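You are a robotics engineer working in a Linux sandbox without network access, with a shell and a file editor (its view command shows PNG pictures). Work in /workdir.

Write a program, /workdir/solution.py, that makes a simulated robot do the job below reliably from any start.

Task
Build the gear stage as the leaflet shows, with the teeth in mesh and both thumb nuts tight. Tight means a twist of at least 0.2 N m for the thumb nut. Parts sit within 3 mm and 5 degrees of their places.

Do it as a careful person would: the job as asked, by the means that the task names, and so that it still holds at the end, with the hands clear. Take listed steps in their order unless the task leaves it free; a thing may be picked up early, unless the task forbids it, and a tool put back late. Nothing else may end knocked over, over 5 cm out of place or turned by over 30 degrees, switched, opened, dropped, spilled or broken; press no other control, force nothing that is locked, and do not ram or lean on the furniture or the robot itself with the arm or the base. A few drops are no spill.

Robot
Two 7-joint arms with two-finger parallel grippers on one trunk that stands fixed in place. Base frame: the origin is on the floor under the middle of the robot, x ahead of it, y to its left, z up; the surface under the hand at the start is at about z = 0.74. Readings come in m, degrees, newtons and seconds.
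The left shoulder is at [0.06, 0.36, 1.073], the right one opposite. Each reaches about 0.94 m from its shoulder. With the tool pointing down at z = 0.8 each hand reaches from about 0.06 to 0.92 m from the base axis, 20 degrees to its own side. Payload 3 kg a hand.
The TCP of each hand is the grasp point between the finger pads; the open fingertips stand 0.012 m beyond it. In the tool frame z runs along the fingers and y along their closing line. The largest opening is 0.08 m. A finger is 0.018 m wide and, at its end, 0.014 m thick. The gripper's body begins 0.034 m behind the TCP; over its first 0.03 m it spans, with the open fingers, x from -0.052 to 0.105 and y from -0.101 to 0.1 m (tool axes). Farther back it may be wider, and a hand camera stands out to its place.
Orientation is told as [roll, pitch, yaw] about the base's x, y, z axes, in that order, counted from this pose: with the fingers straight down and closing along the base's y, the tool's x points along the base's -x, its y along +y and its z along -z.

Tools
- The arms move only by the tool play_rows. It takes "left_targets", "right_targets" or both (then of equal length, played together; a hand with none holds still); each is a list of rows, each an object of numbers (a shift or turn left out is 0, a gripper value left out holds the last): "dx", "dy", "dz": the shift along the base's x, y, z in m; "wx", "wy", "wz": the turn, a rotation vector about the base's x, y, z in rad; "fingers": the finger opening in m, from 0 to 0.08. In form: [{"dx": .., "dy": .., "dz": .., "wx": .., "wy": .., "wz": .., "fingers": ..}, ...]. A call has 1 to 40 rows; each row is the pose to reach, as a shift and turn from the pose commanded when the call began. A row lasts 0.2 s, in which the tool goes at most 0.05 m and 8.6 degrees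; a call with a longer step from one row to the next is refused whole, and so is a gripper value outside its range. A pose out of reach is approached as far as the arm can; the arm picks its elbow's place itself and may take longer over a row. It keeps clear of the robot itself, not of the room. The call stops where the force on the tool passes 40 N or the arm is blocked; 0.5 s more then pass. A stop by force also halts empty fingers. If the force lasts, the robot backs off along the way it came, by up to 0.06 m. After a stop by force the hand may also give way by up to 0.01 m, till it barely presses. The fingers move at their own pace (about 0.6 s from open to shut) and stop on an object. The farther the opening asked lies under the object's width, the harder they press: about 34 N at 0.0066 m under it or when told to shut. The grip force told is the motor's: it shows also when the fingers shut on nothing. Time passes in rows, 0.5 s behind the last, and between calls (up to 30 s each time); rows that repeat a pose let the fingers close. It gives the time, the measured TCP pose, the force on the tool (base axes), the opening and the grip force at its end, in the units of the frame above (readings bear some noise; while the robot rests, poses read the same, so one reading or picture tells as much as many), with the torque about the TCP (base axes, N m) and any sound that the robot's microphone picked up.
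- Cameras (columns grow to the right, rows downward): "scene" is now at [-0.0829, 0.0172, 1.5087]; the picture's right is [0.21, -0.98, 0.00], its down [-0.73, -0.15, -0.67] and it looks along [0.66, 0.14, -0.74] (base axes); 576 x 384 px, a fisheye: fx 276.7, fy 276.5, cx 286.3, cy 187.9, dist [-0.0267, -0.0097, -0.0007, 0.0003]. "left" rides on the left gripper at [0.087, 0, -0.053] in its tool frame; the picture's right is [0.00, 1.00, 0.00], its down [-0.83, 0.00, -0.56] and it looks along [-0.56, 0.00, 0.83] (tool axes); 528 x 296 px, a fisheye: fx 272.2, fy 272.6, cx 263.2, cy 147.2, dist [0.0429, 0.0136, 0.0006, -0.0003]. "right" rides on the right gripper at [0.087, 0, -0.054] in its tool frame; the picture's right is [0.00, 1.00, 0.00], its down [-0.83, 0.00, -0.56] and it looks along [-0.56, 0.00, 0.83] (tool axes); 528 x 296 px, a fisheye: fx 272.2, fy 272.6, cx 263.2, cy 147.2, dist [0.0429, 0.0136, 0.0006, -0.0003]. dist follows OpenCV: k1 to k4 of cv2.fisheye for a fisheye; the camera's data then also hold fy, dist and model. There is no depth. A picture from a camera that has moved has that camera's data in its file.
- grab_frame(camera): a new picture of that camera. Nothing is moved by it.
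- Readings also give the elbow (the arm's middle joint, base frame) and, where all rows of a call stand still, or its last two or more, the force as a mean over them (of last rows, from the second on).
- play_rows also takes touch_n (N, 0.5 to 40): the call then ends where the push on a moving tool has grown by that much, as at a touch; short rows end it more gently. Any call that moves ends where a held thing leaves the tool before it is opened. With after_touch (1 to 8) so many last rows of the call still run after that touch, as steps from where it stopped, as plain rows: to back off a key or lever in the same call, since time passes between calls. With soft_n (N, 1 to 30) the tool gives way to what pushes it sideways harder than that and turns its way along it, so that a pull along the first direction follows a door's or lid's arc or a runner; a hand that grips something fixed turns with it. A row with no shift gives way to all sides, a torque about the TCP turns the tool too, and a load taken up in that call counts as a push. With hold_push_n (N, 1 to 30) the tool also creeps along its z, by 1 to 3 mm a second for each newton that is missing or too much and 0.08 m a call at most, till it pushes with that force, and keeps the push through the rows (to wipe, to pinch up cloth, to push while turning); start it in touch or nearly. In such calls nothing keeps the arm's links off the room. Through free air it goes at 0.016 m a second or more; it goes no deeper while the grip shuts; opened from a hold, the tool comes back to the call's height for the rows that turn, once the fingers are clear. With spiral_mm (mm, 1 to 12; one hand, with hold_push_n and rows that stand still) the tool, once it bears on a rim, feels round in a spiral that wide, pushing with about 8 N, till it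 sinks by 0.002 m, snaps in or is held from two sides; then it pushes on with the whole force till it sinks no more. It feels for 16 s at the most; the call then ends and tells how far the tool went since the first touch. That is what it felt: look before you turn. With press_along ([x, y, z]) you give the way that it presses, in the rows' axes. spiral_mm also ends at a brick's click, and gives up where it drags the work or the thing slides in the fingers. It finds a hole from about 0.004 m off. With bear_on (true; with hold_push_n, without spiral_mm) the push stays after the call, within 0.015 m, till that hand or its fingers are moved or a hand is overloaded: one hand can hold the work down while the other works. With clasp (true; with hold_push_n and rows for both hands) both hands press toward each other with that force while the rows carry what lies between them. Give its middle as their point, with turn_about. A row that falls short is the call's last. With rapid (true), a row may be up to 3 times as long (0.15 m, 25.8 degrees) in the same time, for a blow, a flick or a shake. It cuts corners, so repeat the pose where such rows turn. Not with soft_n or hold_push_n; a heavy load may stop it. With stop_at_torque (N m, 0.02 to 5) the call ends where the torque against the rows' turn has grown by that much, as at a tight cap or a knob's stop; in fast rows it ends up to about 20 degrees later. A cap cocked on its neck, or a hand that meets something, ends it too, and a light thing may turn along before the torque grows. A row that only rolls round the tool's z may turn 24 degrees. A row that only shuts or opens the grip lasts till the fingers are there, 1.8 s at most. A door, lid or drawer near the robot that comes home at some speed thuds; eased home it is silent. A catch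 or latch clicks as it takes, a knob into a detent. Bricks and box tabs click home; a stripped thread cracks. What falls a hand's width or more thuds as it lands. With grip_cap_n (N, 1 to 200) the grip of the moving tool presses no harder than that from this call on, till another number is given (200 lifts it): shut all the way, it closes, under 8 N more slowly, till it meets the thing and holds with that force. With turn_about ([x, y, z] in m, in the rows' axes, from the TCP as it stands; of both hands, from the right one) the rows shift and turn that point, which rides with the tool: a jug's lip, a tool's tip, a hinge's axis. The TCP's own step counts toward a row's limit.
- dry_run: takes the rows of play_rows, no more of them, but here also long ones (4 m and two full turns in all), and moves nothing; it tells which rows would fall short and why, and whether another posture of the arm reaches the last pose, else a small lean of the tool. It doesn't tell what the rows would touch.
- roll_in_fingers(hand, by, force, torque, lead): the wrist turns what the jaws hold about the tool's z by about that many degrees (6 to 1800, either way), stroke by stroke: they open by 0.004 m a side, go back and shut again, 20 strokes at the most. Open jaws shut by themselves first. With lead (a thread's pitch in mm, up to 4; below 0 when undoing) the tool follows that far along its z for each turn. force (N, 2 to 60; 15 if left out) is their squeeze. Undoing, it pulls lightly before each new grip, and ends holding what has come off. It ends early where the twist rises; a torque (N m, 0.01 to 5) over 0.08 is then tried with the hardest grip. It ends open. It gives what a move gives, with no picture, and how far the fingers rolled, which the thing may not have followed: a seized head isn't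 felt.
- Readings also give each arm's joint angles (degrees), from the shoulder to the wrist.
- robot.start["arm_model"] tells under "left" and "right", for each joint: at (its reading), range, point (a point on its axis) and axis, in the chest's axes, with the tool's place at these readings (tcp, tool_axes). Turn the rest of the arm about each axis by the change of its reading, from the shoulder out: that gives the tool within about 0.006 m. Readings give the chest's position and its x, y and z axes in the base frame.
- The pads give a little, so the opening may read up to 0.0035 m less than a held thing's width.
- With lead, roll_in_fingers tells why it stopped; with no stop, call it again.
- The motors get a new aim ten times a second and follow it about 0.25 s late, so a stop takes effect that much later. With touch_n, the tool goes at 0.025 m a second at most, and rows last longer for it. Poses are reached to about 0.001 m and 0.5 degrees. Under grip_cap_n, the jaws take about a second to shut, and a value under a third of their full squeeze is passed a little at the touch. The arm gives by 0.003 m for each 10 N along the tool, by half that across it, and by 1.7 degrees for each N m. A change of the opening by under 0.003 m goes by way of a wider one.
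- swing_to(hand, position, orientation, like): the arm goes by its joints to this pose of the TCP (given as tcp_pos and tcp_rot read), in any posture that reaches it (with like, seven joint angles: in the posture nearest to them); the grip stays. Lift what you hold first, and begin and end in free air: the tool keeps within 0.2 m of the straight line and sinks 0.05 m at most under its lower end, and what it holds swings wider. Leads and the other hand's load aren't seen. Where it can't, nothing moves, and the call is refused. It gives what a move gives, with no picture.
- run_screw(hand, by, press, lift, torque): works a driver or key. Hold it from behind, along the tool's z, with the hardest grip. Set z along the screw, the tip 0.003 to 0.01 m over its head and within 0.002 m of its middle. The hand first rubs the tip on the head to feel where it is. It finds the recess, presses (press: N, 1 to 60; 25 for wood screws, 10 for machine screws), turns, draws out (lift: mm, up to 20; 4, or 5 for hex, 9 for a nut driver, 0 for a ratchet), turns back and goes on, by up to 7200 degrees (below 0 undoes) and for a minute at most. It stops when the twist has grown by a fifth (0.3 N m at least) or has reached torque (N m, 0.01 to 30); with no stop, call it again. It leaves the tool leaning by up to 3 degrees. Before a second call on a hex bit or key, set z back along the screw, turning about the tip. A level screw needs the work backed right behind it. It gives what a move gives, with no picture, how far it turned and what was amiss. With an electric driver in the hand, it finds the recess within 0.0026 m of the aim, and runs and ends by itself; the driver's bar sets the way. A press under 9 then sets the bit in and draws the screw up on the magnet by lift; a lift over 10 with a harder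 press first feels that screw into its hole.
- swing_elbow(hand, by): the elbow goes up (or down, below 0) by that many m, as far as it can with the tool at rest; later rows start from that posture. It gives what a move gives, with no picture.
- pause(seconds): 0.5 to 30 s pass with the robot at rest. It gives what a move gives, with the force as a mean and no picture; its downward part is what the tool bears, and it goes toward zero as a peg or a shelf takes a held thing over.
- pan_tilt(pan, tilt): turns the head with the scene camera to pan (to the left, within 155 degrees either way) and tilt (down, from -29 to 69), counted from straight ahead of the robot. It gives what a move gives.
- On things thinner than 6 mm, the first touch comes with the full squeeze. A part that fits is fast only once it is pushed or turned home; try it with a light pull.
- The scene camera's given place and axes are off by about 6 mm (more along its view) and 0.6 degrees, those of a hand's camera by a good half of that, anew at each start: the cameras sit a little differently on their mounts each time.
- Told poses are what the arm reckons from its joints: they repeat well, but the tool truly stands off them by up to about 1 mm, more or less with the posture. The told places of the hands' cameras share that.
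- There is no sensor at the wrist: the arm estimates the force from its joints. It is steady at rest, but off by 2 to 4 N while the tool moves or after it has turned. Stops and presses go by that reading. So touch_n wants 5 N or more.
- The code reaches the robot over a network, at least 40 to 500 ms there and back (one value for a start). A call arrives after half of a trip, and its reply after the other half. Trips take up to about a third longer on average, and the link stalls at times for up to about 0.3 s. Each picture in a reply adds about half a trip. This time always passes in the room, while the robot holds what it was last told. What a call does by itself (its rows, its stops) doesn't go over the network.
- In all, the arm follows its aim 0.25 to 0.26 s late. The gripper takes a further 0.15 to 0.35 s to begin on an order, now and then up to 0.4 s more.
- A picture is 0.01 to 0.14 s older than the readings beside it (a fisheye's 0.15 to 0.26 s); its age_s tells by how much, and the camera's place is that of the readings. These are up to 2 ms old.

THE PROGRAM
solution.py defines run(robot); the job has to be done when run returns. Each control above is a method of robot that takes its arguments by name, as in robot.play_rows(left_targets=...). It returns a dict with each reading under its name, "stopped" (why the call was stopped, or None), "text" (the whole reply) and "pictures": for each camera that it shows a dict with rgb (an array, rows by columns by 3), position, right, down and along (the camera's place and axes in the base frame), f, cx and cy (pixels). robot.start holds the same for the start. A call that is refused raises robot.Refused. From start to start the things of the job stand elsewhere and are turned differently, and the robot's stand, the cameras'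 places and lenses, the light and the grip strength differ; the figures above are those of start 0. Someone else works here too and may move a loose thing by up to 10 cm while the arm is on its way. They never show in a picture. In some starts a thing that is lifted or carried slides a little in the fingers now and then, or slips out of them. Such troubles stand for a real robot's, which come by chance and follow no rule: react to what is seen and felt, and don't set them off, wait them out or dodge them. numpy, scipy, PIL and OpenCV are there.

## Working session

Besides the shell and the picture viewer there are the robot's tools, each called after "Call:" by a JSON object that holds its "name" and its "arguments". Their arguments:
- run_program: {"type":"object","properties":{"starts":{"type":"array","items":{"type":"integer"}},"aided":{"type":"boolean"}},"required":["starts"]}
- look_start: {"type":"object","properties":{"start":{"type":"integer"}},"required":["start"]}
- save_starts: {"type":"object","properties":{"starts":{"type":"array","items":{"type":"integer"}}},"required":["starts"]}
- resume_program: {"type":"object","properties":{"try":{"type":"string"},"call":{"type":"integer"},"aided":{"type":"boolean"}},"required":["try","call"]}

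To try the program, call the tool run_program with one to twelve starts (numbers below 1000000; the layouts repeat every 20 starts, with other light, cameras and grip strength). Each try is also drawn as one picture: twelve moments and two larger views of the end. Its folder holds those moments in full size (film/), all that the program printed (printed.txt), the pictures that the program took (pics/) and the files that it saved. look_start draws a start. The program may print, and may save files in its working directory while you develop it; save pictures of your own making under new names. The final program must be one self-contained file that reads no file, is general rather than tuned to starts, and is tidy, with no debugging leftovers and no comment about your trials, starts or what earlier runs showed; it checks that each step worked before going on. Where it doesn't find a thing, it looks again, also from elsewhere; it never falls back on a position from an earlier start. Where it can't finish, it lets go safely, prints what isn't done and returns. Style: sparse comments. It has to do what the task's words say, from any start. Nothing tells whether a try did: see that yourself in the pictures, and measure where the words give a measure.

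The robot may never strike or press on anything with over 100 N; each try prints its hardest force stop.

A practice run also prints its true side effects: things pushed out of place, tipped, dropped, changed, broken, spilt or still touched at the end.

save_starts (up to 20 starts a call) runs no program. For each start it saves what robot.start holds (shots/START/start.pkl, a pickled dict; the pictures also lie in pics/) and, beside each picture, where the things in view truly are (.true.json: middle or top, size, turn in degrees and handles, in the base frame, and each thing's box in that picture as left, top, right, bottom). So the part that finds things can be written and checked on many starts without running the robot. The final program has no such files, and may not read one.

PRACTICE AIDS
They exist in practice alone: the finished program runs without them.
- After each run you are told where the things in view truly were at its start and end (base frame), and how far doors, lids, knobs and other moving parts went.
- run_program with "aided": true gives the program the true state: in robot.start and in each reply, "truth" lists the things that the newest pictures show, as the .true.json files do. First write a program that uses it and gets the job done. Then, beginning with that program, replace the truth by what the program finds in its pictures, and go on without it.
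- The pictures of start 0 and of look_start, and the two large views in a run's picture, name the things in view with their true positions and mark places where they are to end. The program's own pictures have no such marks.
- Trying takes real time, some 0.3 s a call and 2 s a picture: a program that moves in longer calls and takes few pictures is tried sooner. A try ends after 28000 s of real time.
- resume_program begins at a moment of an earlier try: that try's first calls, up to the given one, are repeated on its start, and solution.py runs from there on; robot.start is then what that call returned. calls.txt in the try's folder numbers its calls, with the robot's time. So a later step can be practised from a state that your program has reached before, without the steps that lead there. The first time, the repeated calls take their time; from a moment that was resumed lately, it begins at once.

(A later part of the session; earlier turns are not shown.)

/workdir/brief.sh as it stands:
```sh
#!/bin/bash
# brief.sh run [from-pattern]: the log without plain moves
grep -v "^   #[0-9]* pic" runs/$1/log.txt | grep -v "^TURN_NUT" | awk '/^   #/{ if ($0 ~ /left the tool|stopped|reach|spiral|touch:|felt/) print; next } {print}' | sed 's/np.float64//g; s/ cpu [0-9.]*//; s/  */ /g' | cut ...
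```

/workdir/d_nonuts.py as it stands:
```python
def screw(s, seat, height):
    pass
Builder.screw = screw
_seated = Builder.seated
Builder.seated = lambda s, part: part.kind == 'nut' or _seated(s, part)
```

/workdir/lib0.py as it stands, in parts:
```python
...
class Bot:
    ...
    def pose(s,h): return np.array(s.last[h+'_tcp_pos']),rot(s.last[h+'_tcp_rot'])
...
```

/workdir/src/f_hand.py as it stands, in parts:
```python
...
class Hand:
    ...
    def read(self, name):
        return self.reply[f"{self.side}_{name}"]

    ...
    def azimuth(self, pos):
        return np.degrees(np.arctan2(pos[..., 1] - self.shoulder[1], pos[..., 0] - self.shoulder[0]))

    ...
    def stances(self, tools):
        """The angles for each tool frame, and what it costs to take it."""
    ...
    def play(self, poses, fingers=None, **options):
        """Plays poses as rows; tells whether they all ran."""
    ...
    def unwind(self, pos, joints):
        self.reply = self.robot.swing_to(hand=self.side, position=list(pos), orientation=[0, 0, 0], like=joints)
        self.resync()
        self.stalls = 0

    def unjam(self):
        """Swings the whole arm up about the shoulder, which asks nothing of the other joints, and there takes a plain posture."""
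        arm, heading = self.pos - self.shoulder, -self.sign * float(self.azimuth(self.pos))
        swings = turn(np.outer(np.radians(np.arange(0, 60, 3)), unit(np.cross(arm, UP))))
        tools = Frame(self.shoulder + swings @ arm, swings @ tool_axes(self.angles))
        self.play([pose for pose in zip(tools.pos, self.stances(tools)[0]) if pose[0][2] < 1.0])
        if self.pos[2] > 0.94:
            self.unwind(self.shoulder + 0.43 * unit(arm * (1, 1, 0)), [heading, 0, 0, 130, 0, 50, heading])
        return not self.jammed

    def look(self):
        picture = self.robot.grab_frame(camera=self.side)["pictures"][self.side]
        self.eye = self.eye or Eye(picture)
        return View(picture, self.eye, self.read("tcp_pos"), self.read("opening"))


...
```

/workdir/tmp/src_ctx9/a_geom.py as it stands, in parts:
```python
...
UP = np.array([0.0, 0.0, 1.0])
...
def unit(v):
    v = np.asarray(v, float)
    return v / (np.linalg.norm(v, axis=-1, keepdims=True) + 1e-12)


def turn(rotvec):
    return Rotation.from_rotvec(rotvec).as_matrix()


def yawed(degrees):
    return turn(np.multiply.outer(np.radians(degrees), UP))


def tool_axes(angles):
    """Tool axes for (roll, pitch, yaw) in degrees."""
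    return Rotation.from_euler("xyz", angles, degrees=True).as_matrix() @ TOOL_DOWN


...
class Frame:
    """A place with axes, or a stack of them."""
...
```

```bash
cd /workdir; python3 - <<'E'
p='src/f_hand.py'; s=open(p).read()
a=s.index('    def unjam'); b=s.index('    def look(self)')
new='''    def unjam(self):
        """Swings the whole arm up about the shoulder, which asks nothing of the other joints, and there takes a plain posture."""
        arm, heading = self.pos - self.shoulder, float(np.clip(self.azimuth(self.pos), -40, 40))
        swings = turn(np.outer(np.radians(np.arange(0, 60, 3)), unit(np.cross(arm, UP))))
        tools = Frame(self.shoulder + swings @ arm, swings @ tool_axes(self.angles))
        self.play([pose for pose in zip(tools.pos, self.stances(tools)[0]) if pose[0][2] < 1.0])
        if self.pos[2] > 0.94:
            inward = -self.sign * heading
            self.unwind(self.shoulder + yawed(heading) @ (0.43, 0, 0), [inward, -20, 0, 140, 0, 60, inward])
        return not self.jammed

'''
s=s[:a]+new+s[b:]; open(p,'w').write(s)
E
cat d_scramble.py; ./build.sh d_scramble.py d_nonuts.py
```

```text
RNG = np.random.default_rng()
RANGE = {'pinion': (-.25, .42), 'double gear': (-.05, .43), 'output gear': (-.43, .05), 'short spacer': (-.42, .25), 'long spacer': (-.2, .42), 'nut': (-.42, .2)}
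MIX = {'shoulder': .3, 'edge': .3, 'leaflet': .15, 'fixture': .1, 'any': .15}
def target(s, kind, sort):
    B = s.bench
    for _ in range(4000):
        rel = np.array([RNG.uniform(-.135, .31), RNG.uniform(*RANGE[kind]), 0.0]); p = B.board.out(rel); r = SIZES[kind]
        if not .27 < p[0] < .78 or abs(p[1]) > .49: continue
        rim = p + RIMS[kind] + (0, 0, .009 + HALVES[kind])
        near, leaf = clearance(rim, B.fixtures() + B.parts()), clearance(rim, leaflet_solids(B.leaflet, 0), .1)
        if near < .014 or leaf < .035 or B.leaflet.into(p)[0] > .03: continue
        edge = abs(max(abs(rel[0] - BOARD_X) - .14, abs(rel[1]) - .32))
        own = min(np.linalg.norm((p - h.shoulder)[:2]) for h in s.hands)
        if {'shoulder': own < .29 and abs(p[1]) > .39, 'edge': edge < .7 * r, 'leaflet': leaf < .06, 'fixture': near < .022, 'any': True}[sort]: return p
def put(s, kind):
    hand, hold, B = s.hand, s.hold, s.bench
    relief = B.relief(kind)
    for _ in range(60):
        sort = RNG.choice(list(MIX), p=list(MIX.values())); p = target(s, kind, sort)
        if p is None: continue
        for pitch in (0, 15, -15, 22, -22, 30, 38):
            axes = tool_axes([(0, pitch, yaw) for yaw in SPINS]); pos = p - axes @ hold.frame.pos
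            skin = np.vstack([hold.frame.out(RIMS[kind]), hand_skin(round(hold.width, 4), 0.014)])
            pts = Frame(pos, axes).out(skin); pos[:, 2] += (Relief(B.board, ground_solids(B.board)[1:]).under(pts)[..., 1] - pts[..., 2]).max(1) + .0015
            tools = Frame(pos, axes); angles, costs = hand.stances(tools)
            costs = np.where(hand.strain(tools) < .8, costs, np.inf)
            best, _ = choose(costs, lambda i: hand_room(tools[i], hold.width, .014, B.solids(), []), .01, .003)
            if best is not None:
                s.travel(pos[best] + .06 * UP, angles[best]); s.check(hand.go(pos[best] + .008 * UP, step=.02), 'down'); hand.feel(pos[best][2], 6)
                part = s.leave(hand.tool.out(hold.frame.pos)); s.hints.remove(part); s.lift()
                print('(%s: %s %s)' % (kind, sort, np.round(p[:2], 2).tolist()), end=' '); return
    s.lay_down(); s.lift()
def scramble(s):
    s.take_stock(); todo = [p for p in s.bench.loose if p.kind not in ('pin', 'bar')]
    for kind in RNG.permutation(['pinion', 'double gear', 'output gear', 'short spacer', 'short spacer', 'long spacer', 'nut', 'nut'])[:COUNT]:
        kind = str(kind); hints = [p for p in todo if p.kind == kind and p in s.hints]
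        if not hints: continue
        try:
            s.use(s.handiest(hints[0].frame.pos)); part = s.inspect(hints[0])
            if part is None: continue
            s.pick(part); put(s, part.kind)
        except Trouble as trouble:
            log('scramble', trouble); s.recover()
    s.finish()
_real = _run
def _run(r):
    scramble(Builder(r)); print()
    r.start = {**r.start, **{k: v for k, v in r.last.items() if k.startswith(('left_', 'right_'))}}
    log('=' * 20, 'SCRAMBLED', *['\n  %s %s %s' % (t['name'], t['centre'], t['tilt']) for t in r.r.grab_frame(camera='scene')['truth'] if NAMES.get(t['name'], t['name']) not in ('axle pin', 'gear plate', 'bridge bar')])
    MOUNTS.clear(); del PICS[:]
    _real(r)
COUNT = 8
2033 solution.py
```

Call:
{"name": "run_program", "arguments": {"starts": [134,127,128,129,133,135], "aided": true}}

```text
start 134: the program ran to its end; ended at 1330 s after 661 calls; force stops 1, the hardest at 40 N; side effects: none; picture: runs/042_start134/film.png
truly, at the start (base frame, m): axle pin middle [0.54, 0.14, 0.778], turned -90.0 degrees; axle pin middle [0.54, 0.19, 0.778], turned -90.0 degrees; axle pin middle [0.54, 0.24, 0.778], turned -90.0 degrees; brass pinion middle [0.464, -0.205, 0.754], turned 115.0 degrees; double gear middle [0.298, 0.089, 0.756], turned 118.0 degrees; output gear middle [0.442, -0.369, 0.756], turned -46.0 degrees; short spacer middle [0.317, -0.185, 0.754], turned 66.0 degrees; short spacer middle [0.587, -0.128, 0.754], turned -44.0 degrees; long spacer middle [0.419, 0.322, 0.751], turned -85.0 degrees; bridge bar middle [0.535, -0.03, 0.765], turned -90.0 degrees; thumb nut middle [0.591, -0.328, 0.757], turned 125.0 degrees; thumb nut middle [0.316, -0.014, 0.757],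 turned 28.0 degrees; gear stage leaflet middle [0.777, 0.014, 0.873], turned -106.0 degrees; gear plate middle [0.405, -0.03, 0.79], turned -90.0 degrees; gear kit board middle [0.455, -0.03, 0.754], turned -90.0 degrees
truly, at the end (base frame, m): axle pin middle [0.405, -0.03, 0.792], turned -117.0 degrees; axle pin middle [0.405, -0.073, 0.792], turned -90.0 degrees; double gear middle [0.405, -0.03, 0.787], turned 62.0 degrees; output gear middle [0.405, -0.072, 0.798], turned -12.0 degrees; short spacer middle [0.613, -0.212, 0.748], turned -53.0 degrees; bridge bar middle [0.535, -0.03, 0.765], turned -90.0 degrees; thumb nut middle [0.592, -0.328, 0.757], turned 140.0 degrees; thumb nut middle [0.309, -0.439, 0.748], turned -137.0 degrees
(double gear: edge [0.31, 0.19]) (nut: shoulder [0.31, -0.44]) (short spacer: edge [0.6, -0.22]) (pinion: leaflet [0.66, 0.22]) (short spacer: shoulder [0.27, -0.41]) (output gear: any [0.46, -0.24]) (long spacer: edge [0.59, 0.28]) 
short spacer: the right hand cannot get at it where it lies
short spacer: the right hand cannot get at it where it lies
short spacer: the right hand cannot get at it where it lies
short spacer: the left hand cannot get at it where it lies
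short spacer: the right hand cannot get at it where it lies
short spacer: the left hand cannot get at it where it lies
short spacer: the right hand cannot get at it where it lies
short spacer: the left hand cannot get at it where it lies
short spacer: the right hand cannot get at it where it lies
short spacer: the left hand cannot get at it where it lies
short spacer: the right hand cannot get at it where it lies
short spacer: the left hand cannot get at it where it lies
Stopped: the short spacer would not go in its place. Not in place: short spacer, bar, nut, nut.
t 1330 calls 660 pics 135 cpu 115 mem 617

start 127: the program ran to its end; ended at 890 s after 545 calls; force stops 0; side effects: none; picture: runs/042_start127/film.png
truly, at the start (base frame, m): axle pin middle [0.59, 0.19, 0.778], turned -90.0 degrees; axle pin middle [0.59, 0.24, 0.778], turned -90.0 degrees; axle pin middle [0.59, 0.29, 0.778], turned -90.0 degrees; brass pinion middle [0.632, 0.146, 0.754], turned -170.0 degrees; double gear middle [0.445, 0.228, 0.759], turned -56.0 degrees; output gear middle [0.404, -0.245, 0.759], turned -144.0 degrees; short spacer middle [0.523, -0.051, 0.754], turned -176.0 degrees; short spacer middle [0.545, 0.18, 0.754], turned 55.0 degrees; long spacer middle [0.566, 0.352, 0.751], turned 140.0 degrees; bridge bar middle [0.585, 0.02, 0.765], turned -90.0 degrees; thumb nut middle [0.59, -0.308, 0.752], turned 66.0 degrees; thumb nut middle [0.328, -0.12, 0.748], turned -114.0 degrees; gear stage leaflet middle [0.798, -0.051, 0.873], turned -85.0 degrees; gear plate middle [0.455, 0.02, 0.79], turned -90.0 degrees; gear kit board middle [0.505, 0.02, 0.754], turned -90.0 degrees
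truly, at the end (base frame, m): axle pin middle [0.455, 0.062, 0.792], turned -106.0 degrees; axle pin middle [0.455, 0.02, 0.792], turned -122.0 degrees; axle pin middle [0.455, -0.023, 0.792], turned -92.0 degrees; brass pinion middle [0.455, 0.062, 0.782], turned -156.0 degrees; double gear middle [0.455, 0.019, 0.787], turned 86.0 degrees; output gear middle [0.455, -0.023, 0.798], turned -114.0 degrees; long spacer middle [0.455, 0.062, 0.798], turned 64.0 degrees; bridge bar middle [0.456, 0.02, 0.814], turned -90.0 degrees; thumb nut middle [0.455, 0.108, 0.833], turned 14.0 degrees; thumb nut middle [0.455, -0.068, 0.833], turned -126.0 degrees
(nut: edge [0.36, -0.07]) (short spacer: fixture [0.5, 0.15]) (long spacer: shoulder [0.34, 0.4]) (nut: any [0.66, -0.1]) (output gear: fixture [0.44, -0.13]) (pinion: any [0.53, 0.39]) (double gear: shoulder [0.33, 0.45]) (short spacer: edge [0.37, 0.13]) 
pinion: the pinion is not in the fingers
The gear stage is built.
t 890 calls 544 pics 88 cpu 93 mem 611

start 128: the program ran to its end; ended at 1120 s after 590 calls; force stops 0; side effects: none; picture: runs/042_start128/film.png
truly, at the start (base frame, m): axle pin middle [0.64, 0.09, 0.778], turned -90.0 degrees; axle pin middle [0.64, 0.14, 0.778], turned -90.0 degrees; axle pin middle [0.64, 0.19, 0.778], turned -90.0 degrees; brass pinion middle [0.389, 0.048, 0.745], turned 30.0 degrees; double gear middle [0.466, 0.193, 0.759], turned 45.0 degrees; output gear middle [0.396, -0.346, 0.756], turned -55.0 degrees; short spacer middle [0.376, -0.061, 0.745], turned 153.0 degrees; short spacer middle [0.512, -0.372, 0.754], turned 147.0 degrees; long spacer middle [0.596, 0.041, 0.76], turned -84.0 degrees; bridge bar middle [0.635, -0.08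, 0.765], turned -90.0 degrees; thumb nut middle [0.705, -0.059, 0.75], turned -79.0 degrees; thumb nut middle [0.547, -0.301, 0.757], turned 122.0 degrees; gear plate middle [0.505, -0.08, 0.79], turned -90.0 degrees; gear kit board middle [0.555, -0.08, 0.754], turned -90.0 degrees; gear stage leaflet middle [0.875, -0.141, 0.873], turned -98.0 degrees
truly, at the end (base frame, m): axle pin middle [0.505, -0.038, 0.792], turned -90.0 degrees; axle pin middle [0.505, -0.08, 0.792], turned -121.0 degrees; axle pin middle [0.505, -0.122, 0.792], turned -94.0 degrees; brass pinion middle [0.505, -0.038, 0.782], turned 176.0 degrees; double gear middle [0.505, -0.08, 0.787], turned 110.0 degrees; output gear middle [0.504, -0.122, 0.798], turned 14.0 degrees; short spacer middle [0.505, -0.123, 0.782], turned 109.0 degrees; short spacer middle [0.505, -0.08, 0.803], turned -38.0 degrees; long spacer middle [0.505, -0.038, 0.798], turned -100.0 degrees; bridge bar middle [0.505, -0.079, 0.814], turned -90.0 degrees; thumb nut middle [0.505, 0.008, 0.833], turned -76.0 degrees; thumb nut middle [0.504, -0.168, 0.833], turned 151.0 degrees
(nut: any [0.67, -0.3]) (double gear: any [0.71, 0.18]) (output gear: edge [0.71, -0.17]) (pinion: leaflet [0.76, 0.06]) (nut: fixture [0.58, -0.08]) (short spacer: leaflet [0.75, -0.01]) (short spacer: leaflet [0.7, -0.36]) (long spacer: edge [0.69, -0.05]) 
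short spacer: the right hand cannot get at it where it lies
short spacer: the right hand cannot get at it where it lies
nut: the nut is not in the fingers
nut: the nut is not in the fingers
The gear stage is built.
t 1120 calls 589 pics 99 cpu 102 mem 611

start 129: the program ran to its end; ended at 865 s after 534 calls; force stops 0; side effects: none; picture: runs/042_start129/film.png
truly, at the start (base frame, m): axle pin middle [0.54, 0.19, 0.778], turned -90.0 degrees; axle pin middle [0.54, 0.24, 0.778], turned -90.0 degrees; axle pin middle [0.54, 0.29, 0.778], turned -90.0 degrees; brass pinion middle [0.289, 0.152, 0.745], turned -64.0 degrees; double gear middle [0.685, 0.267, 0.75], turned 10.0 degrees; output gear middle [0.361, -0.229, 0.759], turned 69.0 degrees; short spacer middle [0.569, -0.257, 0.754], turned -14.0 degrees; short spacer middle [0.494, -0.297, 0.754], turned -117.0 degrees; long spacer middle [0.275, -0.124, 0.751], turned -93.0 degrees; bridge bar middle [0.535, 0.02, 0.765], turned -90.0 degrees; thumb nut middle [0.333, -0.042, 0.757], turned 151.0 degrees; thumb nut middle [0.494, -0.345, 0.748], turned -167.0 degrees; gear stage leaflet middle [0.775, -0.021, 0.873], turned -98.0 degrees; gear kit board middle [0.455, 0.02, 0.754], turned -90.0 degrees; gear plate middle [0.405, 0.02, 0.79], turned -90.0 degrees
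truly, at the end (base frame, m): axle pin middle [0.405, 0.063, 0.792], turned -76.0 degrees; axle pin middle [0.405, 0.02, 0.792], turned -61.0 degrees; axle pin middle [0.405, -0.022, 0.792], turned -90.0 degrees; brass pinion middle [0.405, 0.063, 0.782], turned 104.0 degrees; double gear middle [0.405, 0.02, 0.787], turned -34.0 degrees; output gear middle [0.405, -0.022, 0.798], turned 100.0 degrees; long spacer middle [0.405, 0.063, 0.798], turned -48.0 degrees; bridge bar middle [0.406, 0.021, 0.814], turned -90.0 degrees; thumb nut middle [0.405, 0.108, 0.833], turned -74.0 degrees; thumb nut middle [0.405, -0.068, 0.833], turned 105.0 degrees
(nut: edge [0.59, 0.2]) (pinion: edge [0.46, 0.34]) (short spacer: shoulder [0.34, -0.39]) (nut: shoulder [0.3, -0.4]) (long spacer: edge [0.59, -0.13]) (output gear: any [0.3, -0.31]) (short spacer: leaflet [0.59, -0.22]) (double gear: leaflet [0.62, 0.13]) 
the way was not free (out of reach)
The gear stage is built.
t 865 calls 533 pics 81 cpu 80 mem 602

start 133: the program ran to its end; ended at 866 s after 515 calls; force stops 0; side effects: none; picture: runs/042_start133/film.png
truly, at the start (base frame, m): axle pin middle [0.64, 0.09, 0.778], turned -90.0 degrees; axle pin middle [0.64, 0.14, 0.778], turned -90.0 degrees; axle pin middle [0.64, 0.19, 0.778], turned -90.0 degrees; brass pinion middle [0.649, 0.247, 0.751], turned -179.0 degrees; double gear middle [0.484, 0.25, 0.757], turned -62.0 degrees; output gear middle [0.549, -0.474, 0.75], turned -113.0 degrees; short spacer middle [0.594, -0.202, 0.754], turned 166.0 degrees; short spacer middle [0.434, -0.082, 0.754], turned 179.0 degrees; long spacer middle [0.388, -0.095, 0.751], turned -14.0 degrees; bridge bar middle [0.635, -0.08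, 0.765], turned -90.0 degrees; thumb nut middle [0.688, -0.375, 0.757], turned 170.0 degrees; thumb nut middle [0.524, -0.265, 0.757], turned -123.0 degrees; gear stage leaflet middle [0.852, -0.177, 0.873], turned -91.0 degrees; gear kit board middle [0.555, -0.08, 0.754], turned -90.0 degrees; gear plate middle [0.505, -0.08, 0.79], turned -90.0 degrees
truly, at the end (base frame, m): axle pin middle [0.505, -0.038, 0.792], turned -90.0 degrees; axle pin middle [0.505, -0.08, 0.792], turned -121.0 degrees; axle pin middle [0.505, -0.122, 0.792], turned -93.0 degrees; brass pinion middle [0.505, -0.038, 0.782], turned -73.0 degrees; double gear middle [0.505, -0.08, 0.787], turned -34.0 degrees; output gear middle [0.505, -0.122, 0.798], turned -93.0 degrees; short spacer middle [0.505, -0.122, 0.782], turned -59.0 degrees; long spacer middle [0.505, -0.038, 0.798], turned 2.0 degrees; bridge bar middle [0.505, -0.08, 0.814], turned -90.0 degrees; thumb nut middle [0.505, -0.168, 0.833], turned 166.0 degrees; thumb nut middle [0.505, 0.008, 0.833], turned 90.0 degrees
(short spacer: any [0.37, 0.14]) (output gear: fixture [0.67, -0.23]) (short spacer: fixture [0.45, 0.05]) (nut: edge [0.58, -0.4]) (nut: fixture [0.64, -0.27]) (pinion: leaflet [0.7, -0.08]) (long spacer: edge [0.42, -0.11]) (double gear: edge [0.51, 0.26]) 
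The gear stage is built.
t 866 calls 514 pics 80 cpu 94 mem 604

start 135: the program ran to its end; ended at 1042 s after 570 calls; force stops 0; side effects: none; picture: runs/042_start135/film.png
truly, at the start (base frame, m): axle pin middle [0.54, 0.09, 0.778], turned -90.0 degrees; axle pin middle [0.54, 0.14, 0.778], turned -90.0 degrees; axle pin middle [0.54, 0.19, 0.778], turned -90.0 degrees; brass pinion middle [0.504, -0.163, 0.754], turned 110.0 degrees; double gear middle [0.709, 0.231, 0.75], turned 153.0 degrees; output gear middle [0.3, -0.257, 0.756], turned -16.0 degrees; short spacer middle [0.611, -0.32, 0.748], turned 86.0 degrees; short spacer middle [0.618, -0.148, 0.745], turned -152.0 degrees; long spacer middle [0.306, -0.08, 0.751], turned -7.0 degrees; bridge bar middle [0.535, -0.08, 0.765], turned -90.0 degrees; thumb nut middle [0.38, -0.399, 0.757], turned -126.0 degrees; thumb nut middle [0.581, -0.415, 0.753], turned 17.0 degrees; gear kit board middle [0.455, -0.08, 0.754], turned -90.0 degrees; gear plate middle [0.405, -0.08, 0.79], turned -90.0 degrees; gear stage leaflet middle [0.774, -0.121, 0.873], turned -91.0 degrees
truly, at the end (base frame, m): axle pin middle [0.405, -0.08, 0.792], turned -121.0 degrees; brass pinion middle [0.405, -0.038, 0.782], turned 95.0 degrees; double gear middle [0.405, -0.081, 0.787], turned 126.0 degrees; output gear middle [0.405, -0.123, 0.798], turned 47.0 degrees; bridge bar middle [0.404, -0.081, 0.814], turned -90.0 degrees; thumb nut middle [0.405, -0.168, 0.833], turned 155.0 degrees; thumb nut middle [0.405, 0.008, 0.833], turned -31.0 degrees
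(short spacer: edge [0.32, -0.39]) (long spacer: edge [0.57, 0.23]) (pinion: any [0.54, -0.31]) (nut: shoulder [0.28, -0.42]) (nut: edge [0.5, -0.39]) (short spacer: shoulder [0.33, -0.44]) 
The gear stage is built.
t 1042 calls 569 pics 81 cpu 94 mem 611
```

```bash
cd /workdir; ./brief.sh 042_start134 230 | awk '/SCRAMBLED/{f=1} f' | awk '/DONE long spacer/{g=1} g' | head -70; grep -n "stopped in" runs/042_start134/log.txt | grep -v "as much as was asked" | cut -c1-300
```

```text
DONE long spacer
ATTEMPT short spacer t 790.6
SCAN short spacer 
 short spacer 0.38 [ 0.6127 -0.2105 0.7493] lean 90 err [-0.3 1.5 1.3] tilt 90
FIT_STANDING short spacer 1 0.3556 [ 0.3218 0.547 -2.3572] err [-0. 2.1 -1.1] tilt 90
CHOOSE_GRASP right short spacer None
TROUBLE short spacer the right hand cannot get at it where it lies
LOCATE 1.2325 [ 0.4041 -0.0299 0.74 ] -0.1668
FIND_PLATE [ 0.4042 -0.0297 0.74 ] -0.0829
ATTEMPT short spacer t 830.9
SCAN short spacer 
 short spacer 0.33 [ 0.6128 -0.2109 0.7493] lean 90 err [-0.2 1.1 1.3] tilt 90
FIT_STANDING short spacer 1 0.2596 [-0.3777 0.5689 -1.8247] err [-0.6 1.7 -0.5] tilt 90
CHOOSE_GRASP right short spacer None
TROUBLE short spacer the right hand cannot get at it where it lies
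LOCATE 1.315 [ 0.404 -0.0299 0.74 ] -0.0704
FIND_PLATE [ 0.4041 -0.03 0.74 ] -0.073
ATTEMPT short spacer t 869.6
SCAN short spacer 
 short spacer 0.37 [ 0.6127 -0.2103 0.7487] lean 90 err [-0.3 1.7 0.7] tilt 90
FIT_STANDING short spacer 1 0.4413 [ 0.7281 0.3741 -3.0962] err [ 0.4 2.1 -2.4] tilt 90
CHOOSE_GRASP right short spacer None
TROUBLE short spacer the right hand cannot get at it where it lies
LOCATE 1.316 [ 0.4036 -0.0306 0.74 ] -0.1086
FIND_PLATE [ 0.4039 -0.03 0.74 ] -0.0883
ATTEMPT short spacer t 907.8
SCAN short spacer 
 short spacer 0.42 [ 0.6138 -0.2128 0.7493] lean 90 err [ 0.8 -0.8 1.3] tilt 90
FIT_STANDING short spacer 1 0.4236 [-0.24 -0.1229 -1.3951] err [ 0.5 -0.9 -0.1] tilt 90
CHOOSE_GRASP left short spacer None
TROUBLE short spacer the left hand cannot get at it where it lies
LOCATE 1.3358 [ 0.4054 -0.0309 0.74 ] -0.051
FIND_PLATE [ 0.4051 -0.0315 0.74 ] -0.1155
ATTEMPT short spacer t 953.1
SCAN short spacer 
 short spacer 0.45 [ 0.6125 -0.2107 0.7487] lean 90 err [-0.5 1.3 0.7] tilt 90
FIT_STANDING short spacer 1 0.4237 [ 0.127 -0.2334 -1.3069] err [-0.4 1.1 -0.6] tilt 90
CHOOSE_GRASP right short spacer None
TROUBLE short spacer the right hand cannot get at it where it lies
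LOCATE 1.3127 [ 0.4039 -0.0298 0.74 ] -0.1017
FIND_PLATE [ 0.4038 -0.0298 0.74 ] -0.2021
ATTEMPT short spacer t 1000.5
SCAN short spacer 
 short spacer 0.45 [ 0.6136 -0.2128 0.7493] lean 90 err [ 0.6 -0.8 1.3] tilt 90
FIT_STANDING short spacer 1 0.4194 [ 0.2695 0.0492 -1.2958] err [ 0.9 -0.7 -0. ] tilt 90
CHOOSE_GRASP left short spacer None
TROUBLE short spacer the left hand cannot get at it where it lies
LOCATE 1.3353 [ 0.4054 -0.0306 0.74 ] -0.0172
FIND_PLATE [ 0.4051 -0.0308 0.74 ] -0.1555
ATTEMPT short spacer t 1040.8
SCAN short spacer 
 short spacer 0.38 [ 0.613 -0.2105 0.7493] lean 90 err [-0. 1.5 1.3] tilt 90
FIT_STANDING short spacer 1 0.3086 [-0.6588 0.3447 -3.7556] err [-0.7 1.9 -2.5] tilt 90
CHOOSE_GRASP right short spacer None
TROUBLE short spacer the right hand cannot get at it where it lies
LOCATE 1.321 [ 0.4041 -0.0296 0.74 ] -0.099
FIND_PLATE [ 0.4042 -0.03 0.74 ] -0.0987
ATTEMPT short spacer t 1091.9
SCAN short spacer 
 short spacer 0.45 [ 0.6132 -0.2126 0.7493] lean 90 err [ 0.2 -0.6 1.3] tilt 90
FIT_STANDING short spacer 1 0.4066 [ 0.1583 -0.058 -0.8834] err [ 0.3 -0.6 0.4] tilt 90
CHOOSE_GRASP left short spacer None
TROUBLE short spacer the left hand cannot get at it where it lies
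OFFSET [-0.2683 -1.0577 -1.1036] 0.0058
LOCATE 1.3399 [ 0.4053 -0.0311 0.74 ] 0.0054
OFFSET [0.2076 0.8023 1.3318] 0.0064
FIND_PLATE [ 0.4053 -0.0309 0.74 ] -0.0118
ATTEMPT short spacer t 1146.2
SCAN short spacer 
 short spacer 0.41 [ 0.6121 -0.2107 0.7493] lean 90 err [-0.9 1.3 1.3] tilt 90
184:   #139 t276 r  [0.5907, -0.3199, 0.8485] [-0.1, 0.2, 88.9] 0.0 [2.1, 0.5, 0.7] q3 8.4 ez 1.345 stopped in row 2 (right hand): the held thing left the tool; the commanded pose is now the measured one
432:   #306 t592 l {'touch_n': 8} [0.2737, -0.4049, 0.7562] [0.3, -30.0, -90.3] 0.0323 [-0.4, -0.5, 0.4] q3 21.0 ez 1.134 stopped in row 11 (left hand): the force on the tool passed its limit at 40 N (the readings are from after the stop); the commanded pose is now the measured one
```

```bash
cd /workdir; ./brief.sh 042_start134 200 | awk '/SCRAMBLED/{f=1} f' | head -14; ./brief.sh 042_start128 230 | grep -B8 -A14 "cannot get at it" | head -70; cat dev.py | head -80
```

```text
==================== SCRAMBLED 
 brass pinion [0.658, 0.22, 0.745] 0 
 double gear [0.311, 0.187, 0.759] 17 
 output gear [0.461, -0.24, 0.759] 0 
 short spacer [0.273, -0.406, 0.745] 0 
 long spacer [0.604, 0.301, 0.748] 90 
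 thumb nut [0.592, -0.328, 0.757] 0 
 thumb nut [0.309, -0.439, 0.748] 0
LOCATE 1.1237 [ 0.4075 -0.0317 0.74 ] 0.0578
LOCATE 0.7446 [0.683 0.0405 0.74 ] -16.5741
CALIBRATE 0.5537 [ 0.4041 -0.0299 0.74 ] -0.0652 mount [ 2.125 -1.018 -5.8849] err [ -0.9 0.1 -50. ] tilt 0 None
CALIBRATE 0.5909 [ 0.4052 -0.0312 0.74 ] 0.013 mount [ 5.7337 1.0579 -0.9981] err [ 0.2 -1.2 -50. ] tilt 0 None
SCAN output gear 
 output gear 0.20 [ 0.4598 -0.2403 0.7595] lean 0 err [-1.2 -0.3 0.5] tilt 0 
KIT 0.5627 0.5463 [ 0.0813 -0.3236 0. ] 0.0866
FIT_STANDING long spacer 1 0.2868 [-0.0661 -0.0981 -3.0893] err [-0.2 -0.3 -3.1] tilt 0
DONE long spacer
ATTEMPT short spacer t 755.6
SCAN short spacer 
 short spacer 0.45 [ 0.7056 -0.3664 0.7493] lean 90 err [-0.4 0.6 1.3] tilt 90
FIT_STANDING short spacer 1 0.4313 [ 0.2455 0.2254 -1.8249] err [-0.1 0.8 -0.5] tilt 90
CHOOSE_GRASP right short spacer None
TROUBLE short spacer the right hand cannot get at it where it lies
LOCATE 1.2946 [ 0.5049 -0.0802 0.74 ] -0.1722
FIND_PLATE [ 0.5048 -0.0802 0.74 ] -0.1259
ATTEMPT short spacer t 788.5
SCAN short spacer 
 short spacer 0.40 [ 0.7058 -0.3664 0.7493] lean 90 err [-0.2 0.6 1.3] tilt 90
FIT_STANDING short spacer 1 0.3832 [-0.5549 0.4335 -3.5985] err [-0.8 1. -2.3] tilt 90
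CHOOSE_GRASP right short spacer None
TROUBLE short spacer the right hand cannot get at it where it lies
LOCATE 1.292 [ 0.5049 -0.0802 0.74 ] -0.1182
FIND_PLATE [ 0.5049 -0.0803 0.74 ] -0.1623
ATTEMPT short spacer t 822.9
SCAN short spacer 
 short spacer 0.42 [ 0.7057 -0.3668 0.7493] lean 90 err [-0.3 0.2 1.3] tilt 90
FIT_STANDING short spacer 1 0.4236 [ 0.0847 0.3299 -2.7917] err [-0.2 0.5 -1.5] tilt 90
CHOOSE_GRASP right short spacer 1.0622 False [-0.006 0. 0.006] 0.032 [ 0.7068 -0.3671 0.7577] [ 0. 37.5 166.4881]
 #438 t856 r {'touch_n': 6} [0.4558, 0.1607, 0.7662] [-0.1, 37.9, -165.0] 0.0161 [0.3, -0.1, -1.1] q3 35.7 ez 1.2262 stopped in row 7 (right hand): the force on the tool changed by as much as was asked; the commanded pose now lies
AGAIN short spacer
ATTEMPT short spacer t 860.0
SCAN short spacer 
 short spacer 0.45 [0.4552 0.1605 0.7578] lean 90 err [ 0.2 -0.5 0.8] tilt 90
FIT_STANDING short spacer 1 0.4158 [-0.0722 0.6194 -2.6255] err [ 0.1 0.1 -1.9] tilt 90
CHOOSE_GRASP right short spacer 1.3568 False [-0.002 0. 0.008] 0.032 [0.4502 0.1591 0.7642] [ -0. 52.5 195.4557]
import glob,pickle,time,sys,os,json
src=''.join(open(f).read() for f in sorted(glob.glob('/workdir/src/*.py')))
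exec(compile(src,'ALL','exec'),globals())
np.set_printoptions(precision=2,suppress=True,linewidth=160)
DIRS={int(d.split('start')[1]):d for d in sorted(glob.glob('/workdir/runs/008_*')+glob.glob('/workdir/runs/009_*')+glob.glob('/workdir/runs/010_*'))}
NAMES={'brass pinion':'pinion','thumb nut':'nut','axle pin':'pin','bridge bar':'bar'}
class Log:
    def __init__(s,k,mounts=True):
        s.k=k; s.L=pickle.load(open(DIRS[k]+'/log.pkl','rb')); s.eyes={}; s.c={}
        for n,side,p,t,r in s.L: s.eyes.setdefault(side,None); s.eyes[side]=s.eyes[side] or Eye(p)
        s.truth={}
        for n,side,p,t,r in s.L:
            for o in t or []:
                if o['name'] in('gear plate','gear stage leaflet'): s.truth.setdefault(o['name'],o)
        s.kit=Frame(s.truth['gear plate']['centre'][:2]+[0.74])
        lf=s.truth['gear stage leaflet']; A=yawed(lf['yaw']+90); s.leaf=Frame(np.array(lf['centre'][:2]+[0.74])-0.0965*A[:,0],A)
        s.plates={}
        f='/workdir/tmp/cal%d.pkl'%k
        if mounts and os.path.exists(f):
            for side,(m,kit) in pickle.load(open(f,'rb')).items(): s.eyes[side].mount=Frame(*m); s.plates[side]=Frame(*kit)
    def view(s,i):
        if i not in s.c:
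            n,side,p,t,r=s.L[i]; v=View(p,s.eyes[side],r[side+'_tcp_pos'],r[side+'_opening']); v.name,v.side,v.truth,v.r,v.p=n,side,t,r,p; s.c[i]=v
        return s.c[i]
    def views(s,pre,side=None): return [s.view(i) for i,l in enumerate(s.L) if l[0].startswith(pre) and side in(None,l[1])]
def draw(v,items,centre=None,half=None,z=3,camera=None):
    cam=camera or v.camera
    im=cv2.resize(v.image,None,fx=z,fy=z,interpolation=cv2.INTER_CUBIC)
    for o,f,*col in items:
        loc=cam.inverse().times(f); e=loc.inverse().pos
        sh=o.shown(e[None])[0]
        for u in (v.pixels(loc.out(o.middle[sh]))+0.5)*z-0.5:
            if np.abs(u).max()<1e4: cv2.circle(im,tuple(np.round(u*8).astype(int)),8 if z>1 else 4,col[0] if col else (0,255,0),-1,cv2.LINE_AA,3)
    if centre is not None:
        c=(v.pixels(cam.into(centre))*z).astype(int); h=int(round(half*z)); im=cv2.copyMakeBorder(im,h,h,h,h,0); c=np.clip(c,0,np.array(v.SIZE)*z-2).astype(int); im=im[c[1]:c[1]+2*h,c[0]:c[0]+2*h]
    return np.ascontiguousarray(im[::-1,::-1])
def sheet(ims,cols,f='/workdir/tmp/a.png'):
    ims=list(ims)
    while len(ims)%cols: ims.append(ims[0]*0)
    cv2.imwrite(f,np.vstack([np.hstack(ims[i:i+cols]) for i in range(0,len(ims),cols)])[...,::-1])
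def label(im,t): return cv2.putText(im,t,(3,14),0,0.45,(255,255,0),1,cv2.LINE_AA)
def ortho(v,frame,z,x0,x1,y0,y1,res):
    xs=np.arange(x1,x0,-res); ys=np.arange(y1,y0,-res)
    X=np.stack(np.broadcast_arrays(xs[:,None],ys[None,:],z),-1)
    uv=np.float32(v.pixels(v.camera.into(frame.out(X))))
    return cv2.remap(v.image,uv,None,cv2.INTER_CUBIC), lookup(v.field(0),uv)[...,3]
def gridded(im,x0,x1,y0,y1,res,step=0.01):
    o=im.copy()
    for x in np.arange(np.ceil(x0/step),np.floor(x1/step)+1):
        r=int(round((x1-x*step)/res)); cv2.line(o,(0,r),(im.shape[1],r),(0,255,0),1); cv2.putText(im,'%d'%round(x*step*1e3),(2,r-2),0,0.4,(255,255,0))
    for y in np.arange(np.ceil(y0/step),np.floor(y1/step)+1):
        c=int(round((y1-y*step)/res)); cv2.line(o,(c,0),(c,im.shape[0]),(0,255,0),1); cv2.putText(im,'%d'%round(y*step*1e3),(c+2,12),0,0.4,(255,255,0))
    return cv2.addWeighted(im,.8,o,.2,0)
def true_frame(t,kit=None):
    return Frame(t['centre'],yawed(t['yaw']))
def scenery(G,kit,pins=False):
    return fixture_solids(kit)+ground_solids(kit)[1:]+solids_of('bar',Frame(kit.out([BAR_X,0,0.025])))+[Cylinder(kit,xy,0.005,0,0.067) for xy in HOLDERS]
def tilt_of(kind,f):
    a=float(lean_of(f.axis)); return a if 'gear' in kind or kind=='nut' else min(a,180-a)
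def heldframe(v):
    if v.name.startswith('heldpin'): kind,dz='pin',0.024
    else: kind=' '.join(v.name.split()[1:-1]); dz=float(v.name.split()[-1])
    return NAMES.get(kind,kind),Frame((0,0,dz),TOOL_DOWN)
class Run:
    def __init__(s,d):
        s.P,M=pickle.load(open('/workdir/runs/'+d+'/log.pkl','rb')); s.eyes={}; s.plates={}
        for n,side,p,t,r in s.P[:2]: s.eyes[side]=Eye(p)
        for side,m in zip(('right','left'),list(M.values())[-2:]): s.eyes[side].mount=Frame(*m[:2]); s.plates[side]=Frame(*m[2:])
        import re
        l=[l for l in open('/workdir/runs/'+d+'/log.txt') if l.startswith('LOCATE')][1]; v=[float(x) for x in re.findall(r'-?\d+\.\d*',l)]
        s.leaf=Frame(v[1:4],yawed(v[4]))
    def view(s,i):
        n,side,p,t,r=s.P[i]; v=View(p,s.eyes[side],r[side+'_tcp_pos'],r[side+'_opening']); v.name,v.side,v.truth,v.r=n,side,t,r; return v
    def bench(s,side,n):
        b=Bench(s.plates[side],s.leaf); b.built=[(k,seat) for k,seats in STEPS for seat in seats][:n]; return b
class Stub:
    def __init__(s,k): s.start=pickle.load(open('/workdir/shots/%d/start.pkl'%(k%20),'rb'))
def finder(R,k,side,n):
    F=Builder(Stub(k)); F.bench=R.bench(side,n); F.hand=F.hands[side=='right']; F.plates={h:R.plates[h.side] for h in F.hands}; return F
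def loose_from_truth(truth,skip=()):
```

```bash
cd /workdir; cat tmp/mclib.py; cat tmp/mc.py; sed -n 1,110p src/b_room.py
```

```text
from dev import *
def rest(kind,xy,relief,rng):
    if rng.random()<0.08 and kind in('short spacer','long spacer','nut'):
        axes=turn(UP*rng.uniform(0,6.28))@turn((0,np.pi/2,0)); f=Frame([[*xy,0.8]],[axes]); relief.settle(kind,f); return f[0]
    leans=[0]+list(range(2,60,2)); turns=[(l,b) for l in leans for b in range(0,360,15)]
    axes=Rotation.from_euler('yz',turns,degrees=True).as_matrix()
    f=Frame(np.tile([*xy,0.8],(len(axes),1)),axes); relief.settle(kind,f)
    ok=relief.unrest(kind,f)<0.0012
    if not ok.any(): return None
    return f[np.where(ok,f.pos[:,2]+1e-5*lean_of(f.axis),9).argmin()]
RANGE={'pinion':(-.22,.40),'double gear':(0.0,.43),'output gear':(-.43,.05),'short spacer':(-.41,.2),'long spacer':(-.18,.39),'nut':(-.41,.15)}
def layout(seed):
    rng=np.random.default_rng(seed); F=Builder(Stub(0))
    kit=Frame((rng.choice([.405,.405,.455,.505,.555]),rng.choice([-.18,-.13,-.08,-.03,.02,.07,.12]),.74))
    A=yawed(rng.uniform(-18,18)); leaf=Frame(kit.pos+(rng.uniform(.32,.38),rng.uniform(-.13,.08),0)-0.0965*A[:,0],A)
    B=F.bench=Bench(kit,leaf); F.plates=dict.fromkeys(F.hands,kit); F.hand=F.hands[0]
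    B.loose=[Part('pin',kit.times(s),1.) for s in HOLDER_SEATS]+[Part('bar',kit.times(seat_of('bar',(BAR_X,0),BAR_REST)),1.)]
    relief=Relief(kit,ground_solids(kit)[1:])
    for kind in('double gear','output gear','pinion','short spacer','short spacer','long spacer','nut','nut'):
        while True:
            xy=kit.pos[:2]+(rng.uniform(-.135,.31),rng.uniform(*RANGE[kind]))
            if not .27<xy[0]<.78 or abs(xy[1])>.49: continue
            f=rest(kind,xy,relief,rng)
            if f is None: continue
            rim=f.out(RIMS[kind])
            if clearance(rim,B.fixtures()+B.parts())>.010 and clearance(rim,leaflet_solids(leaf,0))>.03 and leaf.into(f.pos)[0]<.03: break
        B.loose.append(Part(kind,f,1.))
    return F,B,kit,leaf
from mclib import *
seed0,n=int(sys.argv[1]),int(sys.argv[2])
for seed in range(seed0,seed0+n):
    F,B,kit,leaf=layout(seed)
    spots=F.table_spots(); notes=[]
    eye=Eye(F.robot.start['pictures']['left']); cams=[]
    for hand in F.hands:
        for p in kit.out(raised(np.multiply([(-0.04, 0.3), (0.2, 0.3), (0.2, 0.09), (-0.04, 0.09)], (1, hand.sign)),BOARD_TOP)):
            try: pos,ang=viewpoint(hand,Bench(kit,leaf),p,FAR_LOOKS,heading=0); hand.angles=ang; cams.append(Frame(pos,tool_axes(ang)).times(eye.told))
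            except Trouble as t: notes.append('overview: %s'%t)
    v=View(F.robot.start['pictures']['left'],eye,(0,0,0),0.08)
    for part in B.loose[4:]:
        seen=sum(lookup(np.uint8(v.open),v.pixels(c.into(part.frame.pos))[None,None]).any() and np.linalg.norm(c.pos-part.frame.pos)<.42 for c in cams)
        if seen<1 or np.linalg.norm(spots-part.frame.pos[:2],axis=1).min()>.005: notes.append('UNSEEN %s rel %s views %d'%(part.kind,kit.into(part.frame.pos),seen))
    for kind,seats in STEPS:
        for seat in seats:
            part=next(p for p in B.loose if p.kind==kind); first=F.handiest(part.frame.pos,kit.out(seat.pos)); res=[]
            for hand in sorted(F.hands,key=lambda h:h is not first):
                try: viewpoint(hand,B,part.frame.pos,NEAR_LOOKS,but=part)
                except Trouble: res.append('nolook'); continue
                g=choose_grasp(hand,B,part)
                if not g: res.append('nograsp'); continue
                if fit_to_insert(g.hold,lean_of(part.frame.axis)):
                    keep=B.loose; B.loose=[p for p in keep if p is not part]; ok=plan_seating(hand,B,g.hold,kit.times(seat)); B.loose=keep
                    if ok is None: res.append('noseat'); continue
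                res.append('ok %.1f'%g.cost); F.hand=hand; break
            if not res[-1].startswith('ok') or len(res)>1 or g.cost>2.5:
                notes.append('%s%s abs %s rel %s leaf %s lean %.0f %s %s'%('' if res[-1].startswith('ok') else 'FAIL ',kind,np.round(part.frame.pos[:2],3).tolist(),np.round(kit.into(part.frame.pos)[:2],3).tolist(),np.round(leaf.into(part.frame.pos)[:2],3).tolist(),lean_of(part.frame.axis),first.side,res))
            B.loose=[p for p in B.loose if p is not part]; B.built.append((kind,seat))
    for x in notes: print(seed,kit.pos[:2],x,flush=True)
print('done',seed0,n)


class Box:
    def __init__(self, frame, middle, half, margin=0.0):
        self.frame, self.half, self.margin = frame.times(Frame(middle)), np.array(half, float), margin
        self.reach = np.linalg.norm(half)

    def excess(self, local):
        return np.abs(local) - self.half

    def corners(self):
        return self.frame.out(corners(-self.half, self.half))

    def distance(self, points):
        q = self.excess(self.frame.into(points))
        return np.linalg.norm(np.maximum(q, 0), axis=-1) + np.minimum(q.max(-1), 0) - self.margin


class Cylinder(Box):
    def __init__(self, frame, xy, radius, bottom, top, margin=0.0):
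        super().__init__(frame, (*xy, (bottom + top) / 2), (radius, (top - bottom) / 2), margin)

    def excess(self, local):
        return np.stack([np.hypot(local[..., 0], local[..., 1]), np.abs(local[..., 2])], -1) - self.half

    def corners(self):
        return self.frame.out([(*xy, z * self.half[1]) for xy in circle(self.half[0], sides=16) for z in (-1, 1)])


def solids_of(kind, frame):
    if kind == "bar":
        return [Box(frame, (0, 0, 0), BAR_HALF)]
    return [Cylinder(frame, (0, 0), r, bottom, top) for r, bottom, top, _ in SHAPES[kind][0]]


def plate_solids(plate):
    solids = [Box(plate, (0, 0, PLATE_TOP / 2), (*PLATE_HALF, PLATE_TOP / 2))]
    solids += [Cylinder(plate, (0, y), 0.011, 0, BUSH_TOP) for y in AXLES.values()]
    return solids + [Cylinder(plate, (0, y), r, 0, top) for y in STUDS for r, top in ((0.008, SHOULDER), (0.004, STUD_TOP))]


def holder_solids(board):
    solids = [Cylinder(board, xy, 0.012, 0, HOLDER_TOP) for xy in HOLDERS]
    return solids + [Box(board, (BAR_X, y, BAR_REST / 2), (0.026, 0.005, BAR_REST / 2)) for y in (-0.06, 0.06)]


def ground_solids(board):
    return [Box(board, (0, 0, -0.1), (2, 2, 0.1)), Box(board, (BOARD_X, 0, 0), (*BOARD_HALF, BOARD_TOP))]


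def leaflet_solids(leaflet, margin=LEAFLET_MARGIN):
    """The leaflet's frame lies on the middle of its lower edge, with x pointing behind it."""
    sheet = leaflet.times(Frame((0, 0, 0), turn((0, LEAFLET_LEAN, 0))))
    return [Box(sheet, (0.02, 0, LEAFLET_LENGTH / 2), (0.02, LEAFLET_HALF, LEAFLET_LENGTH / 2), margin),
            Box(leaflet, (0.17, 0, 0.12), (0.03, LEAFLET_HALF, 0.12), margin)]


def box_skin(low, high, spacing):
    ticks = [np.linspace(a, b, int(np.ceil((b - a) / spacing)) + 1) for a, b in zip(low, high)]
    points = np.stack(np.meshgrid(*ticks, indexing="ij"), -1).reshape(-1, 3)
    return points[(np.isclose(points, low) | np.isclose(points, high)).any(1)]


def round_skin(radius, bottom, top, spacing):
    a = np.linspace(0, 2 * np.pi, int(2 * np.pi * radius / spacing) + 4)
    z = np.linspace(bottom, top, int((top - bottom) / spacing) + 2)
    return np.array([(radius * np.cos(t), radius * np.sin(t), h) for t in a for h in z])


def body_skin(spacing):
    """Points on the gripper's body, its camera and the wrist, in the tool frame."""
    camera = box_skin((-0.0135, -0.021, -0.0135), (0.0135, 0.021, 0.0135), spacing) @ turn((0, np.radians(-34), 0)).T
    lump = box_skin((0.0, -0.025, -0.16), (0.10, 0.025, -0.112), 0.015) @ yawed(135).T
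    return np.vstack([
        box_skin((-0.022, -0.102, -0.042), (0.022, 0.102, -0.036), spacing),
        box_skin((-0.028, -0.104, -0.125), (0.028, 0.104, -0.046), 2 * spacing),
        box_skin((-0.053, -0.019, -0.086), (-0.03, 0.019, -0.045), spacing),
        box_skin((0.03, -0.006, -0.10), (0.08, 0.006, -0.068), spacing),
        camera + (0.094, 0, -0.068), lump,
        round_skin(0.05, -0.16, -0.10, 0.015), round_skin(0.068, -0.29, -0.165, 0.02)])


def finger_skin(narrow, wide):
    """Points on the room that the fingers sweep between two openings."""
    a, b = narrow / 2, wide / 2
    one = np.vstack([box_skin((-0.009, a, -0.009), (0.009, b + 0.0145, 0.012), 0.003),
                     box_skin((-0.0105, a + 0.004, -0.022), (0.0105, b + 0.021, -0.011), 0.004),
                     box_skin((-0.0105, a + 0.004, -0.037), (0.0105, b + 0.027, -0.022), 0.004)])
    return np.vstack([one, one * (1, -1, 1)])


BODY, COARSE_BODY = body_skin(0.004), body_skin(0.008)


def clearance(points, solids, enough=0.05):
    middle = points.mean(0)
    spread = np.linalg.norm(points - middle, axis=1).max()
    near = [s for s in solids if s.distance(middle) < spread + enough]
    return min([enough] + [s.distance(points).min() for s in near])
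```

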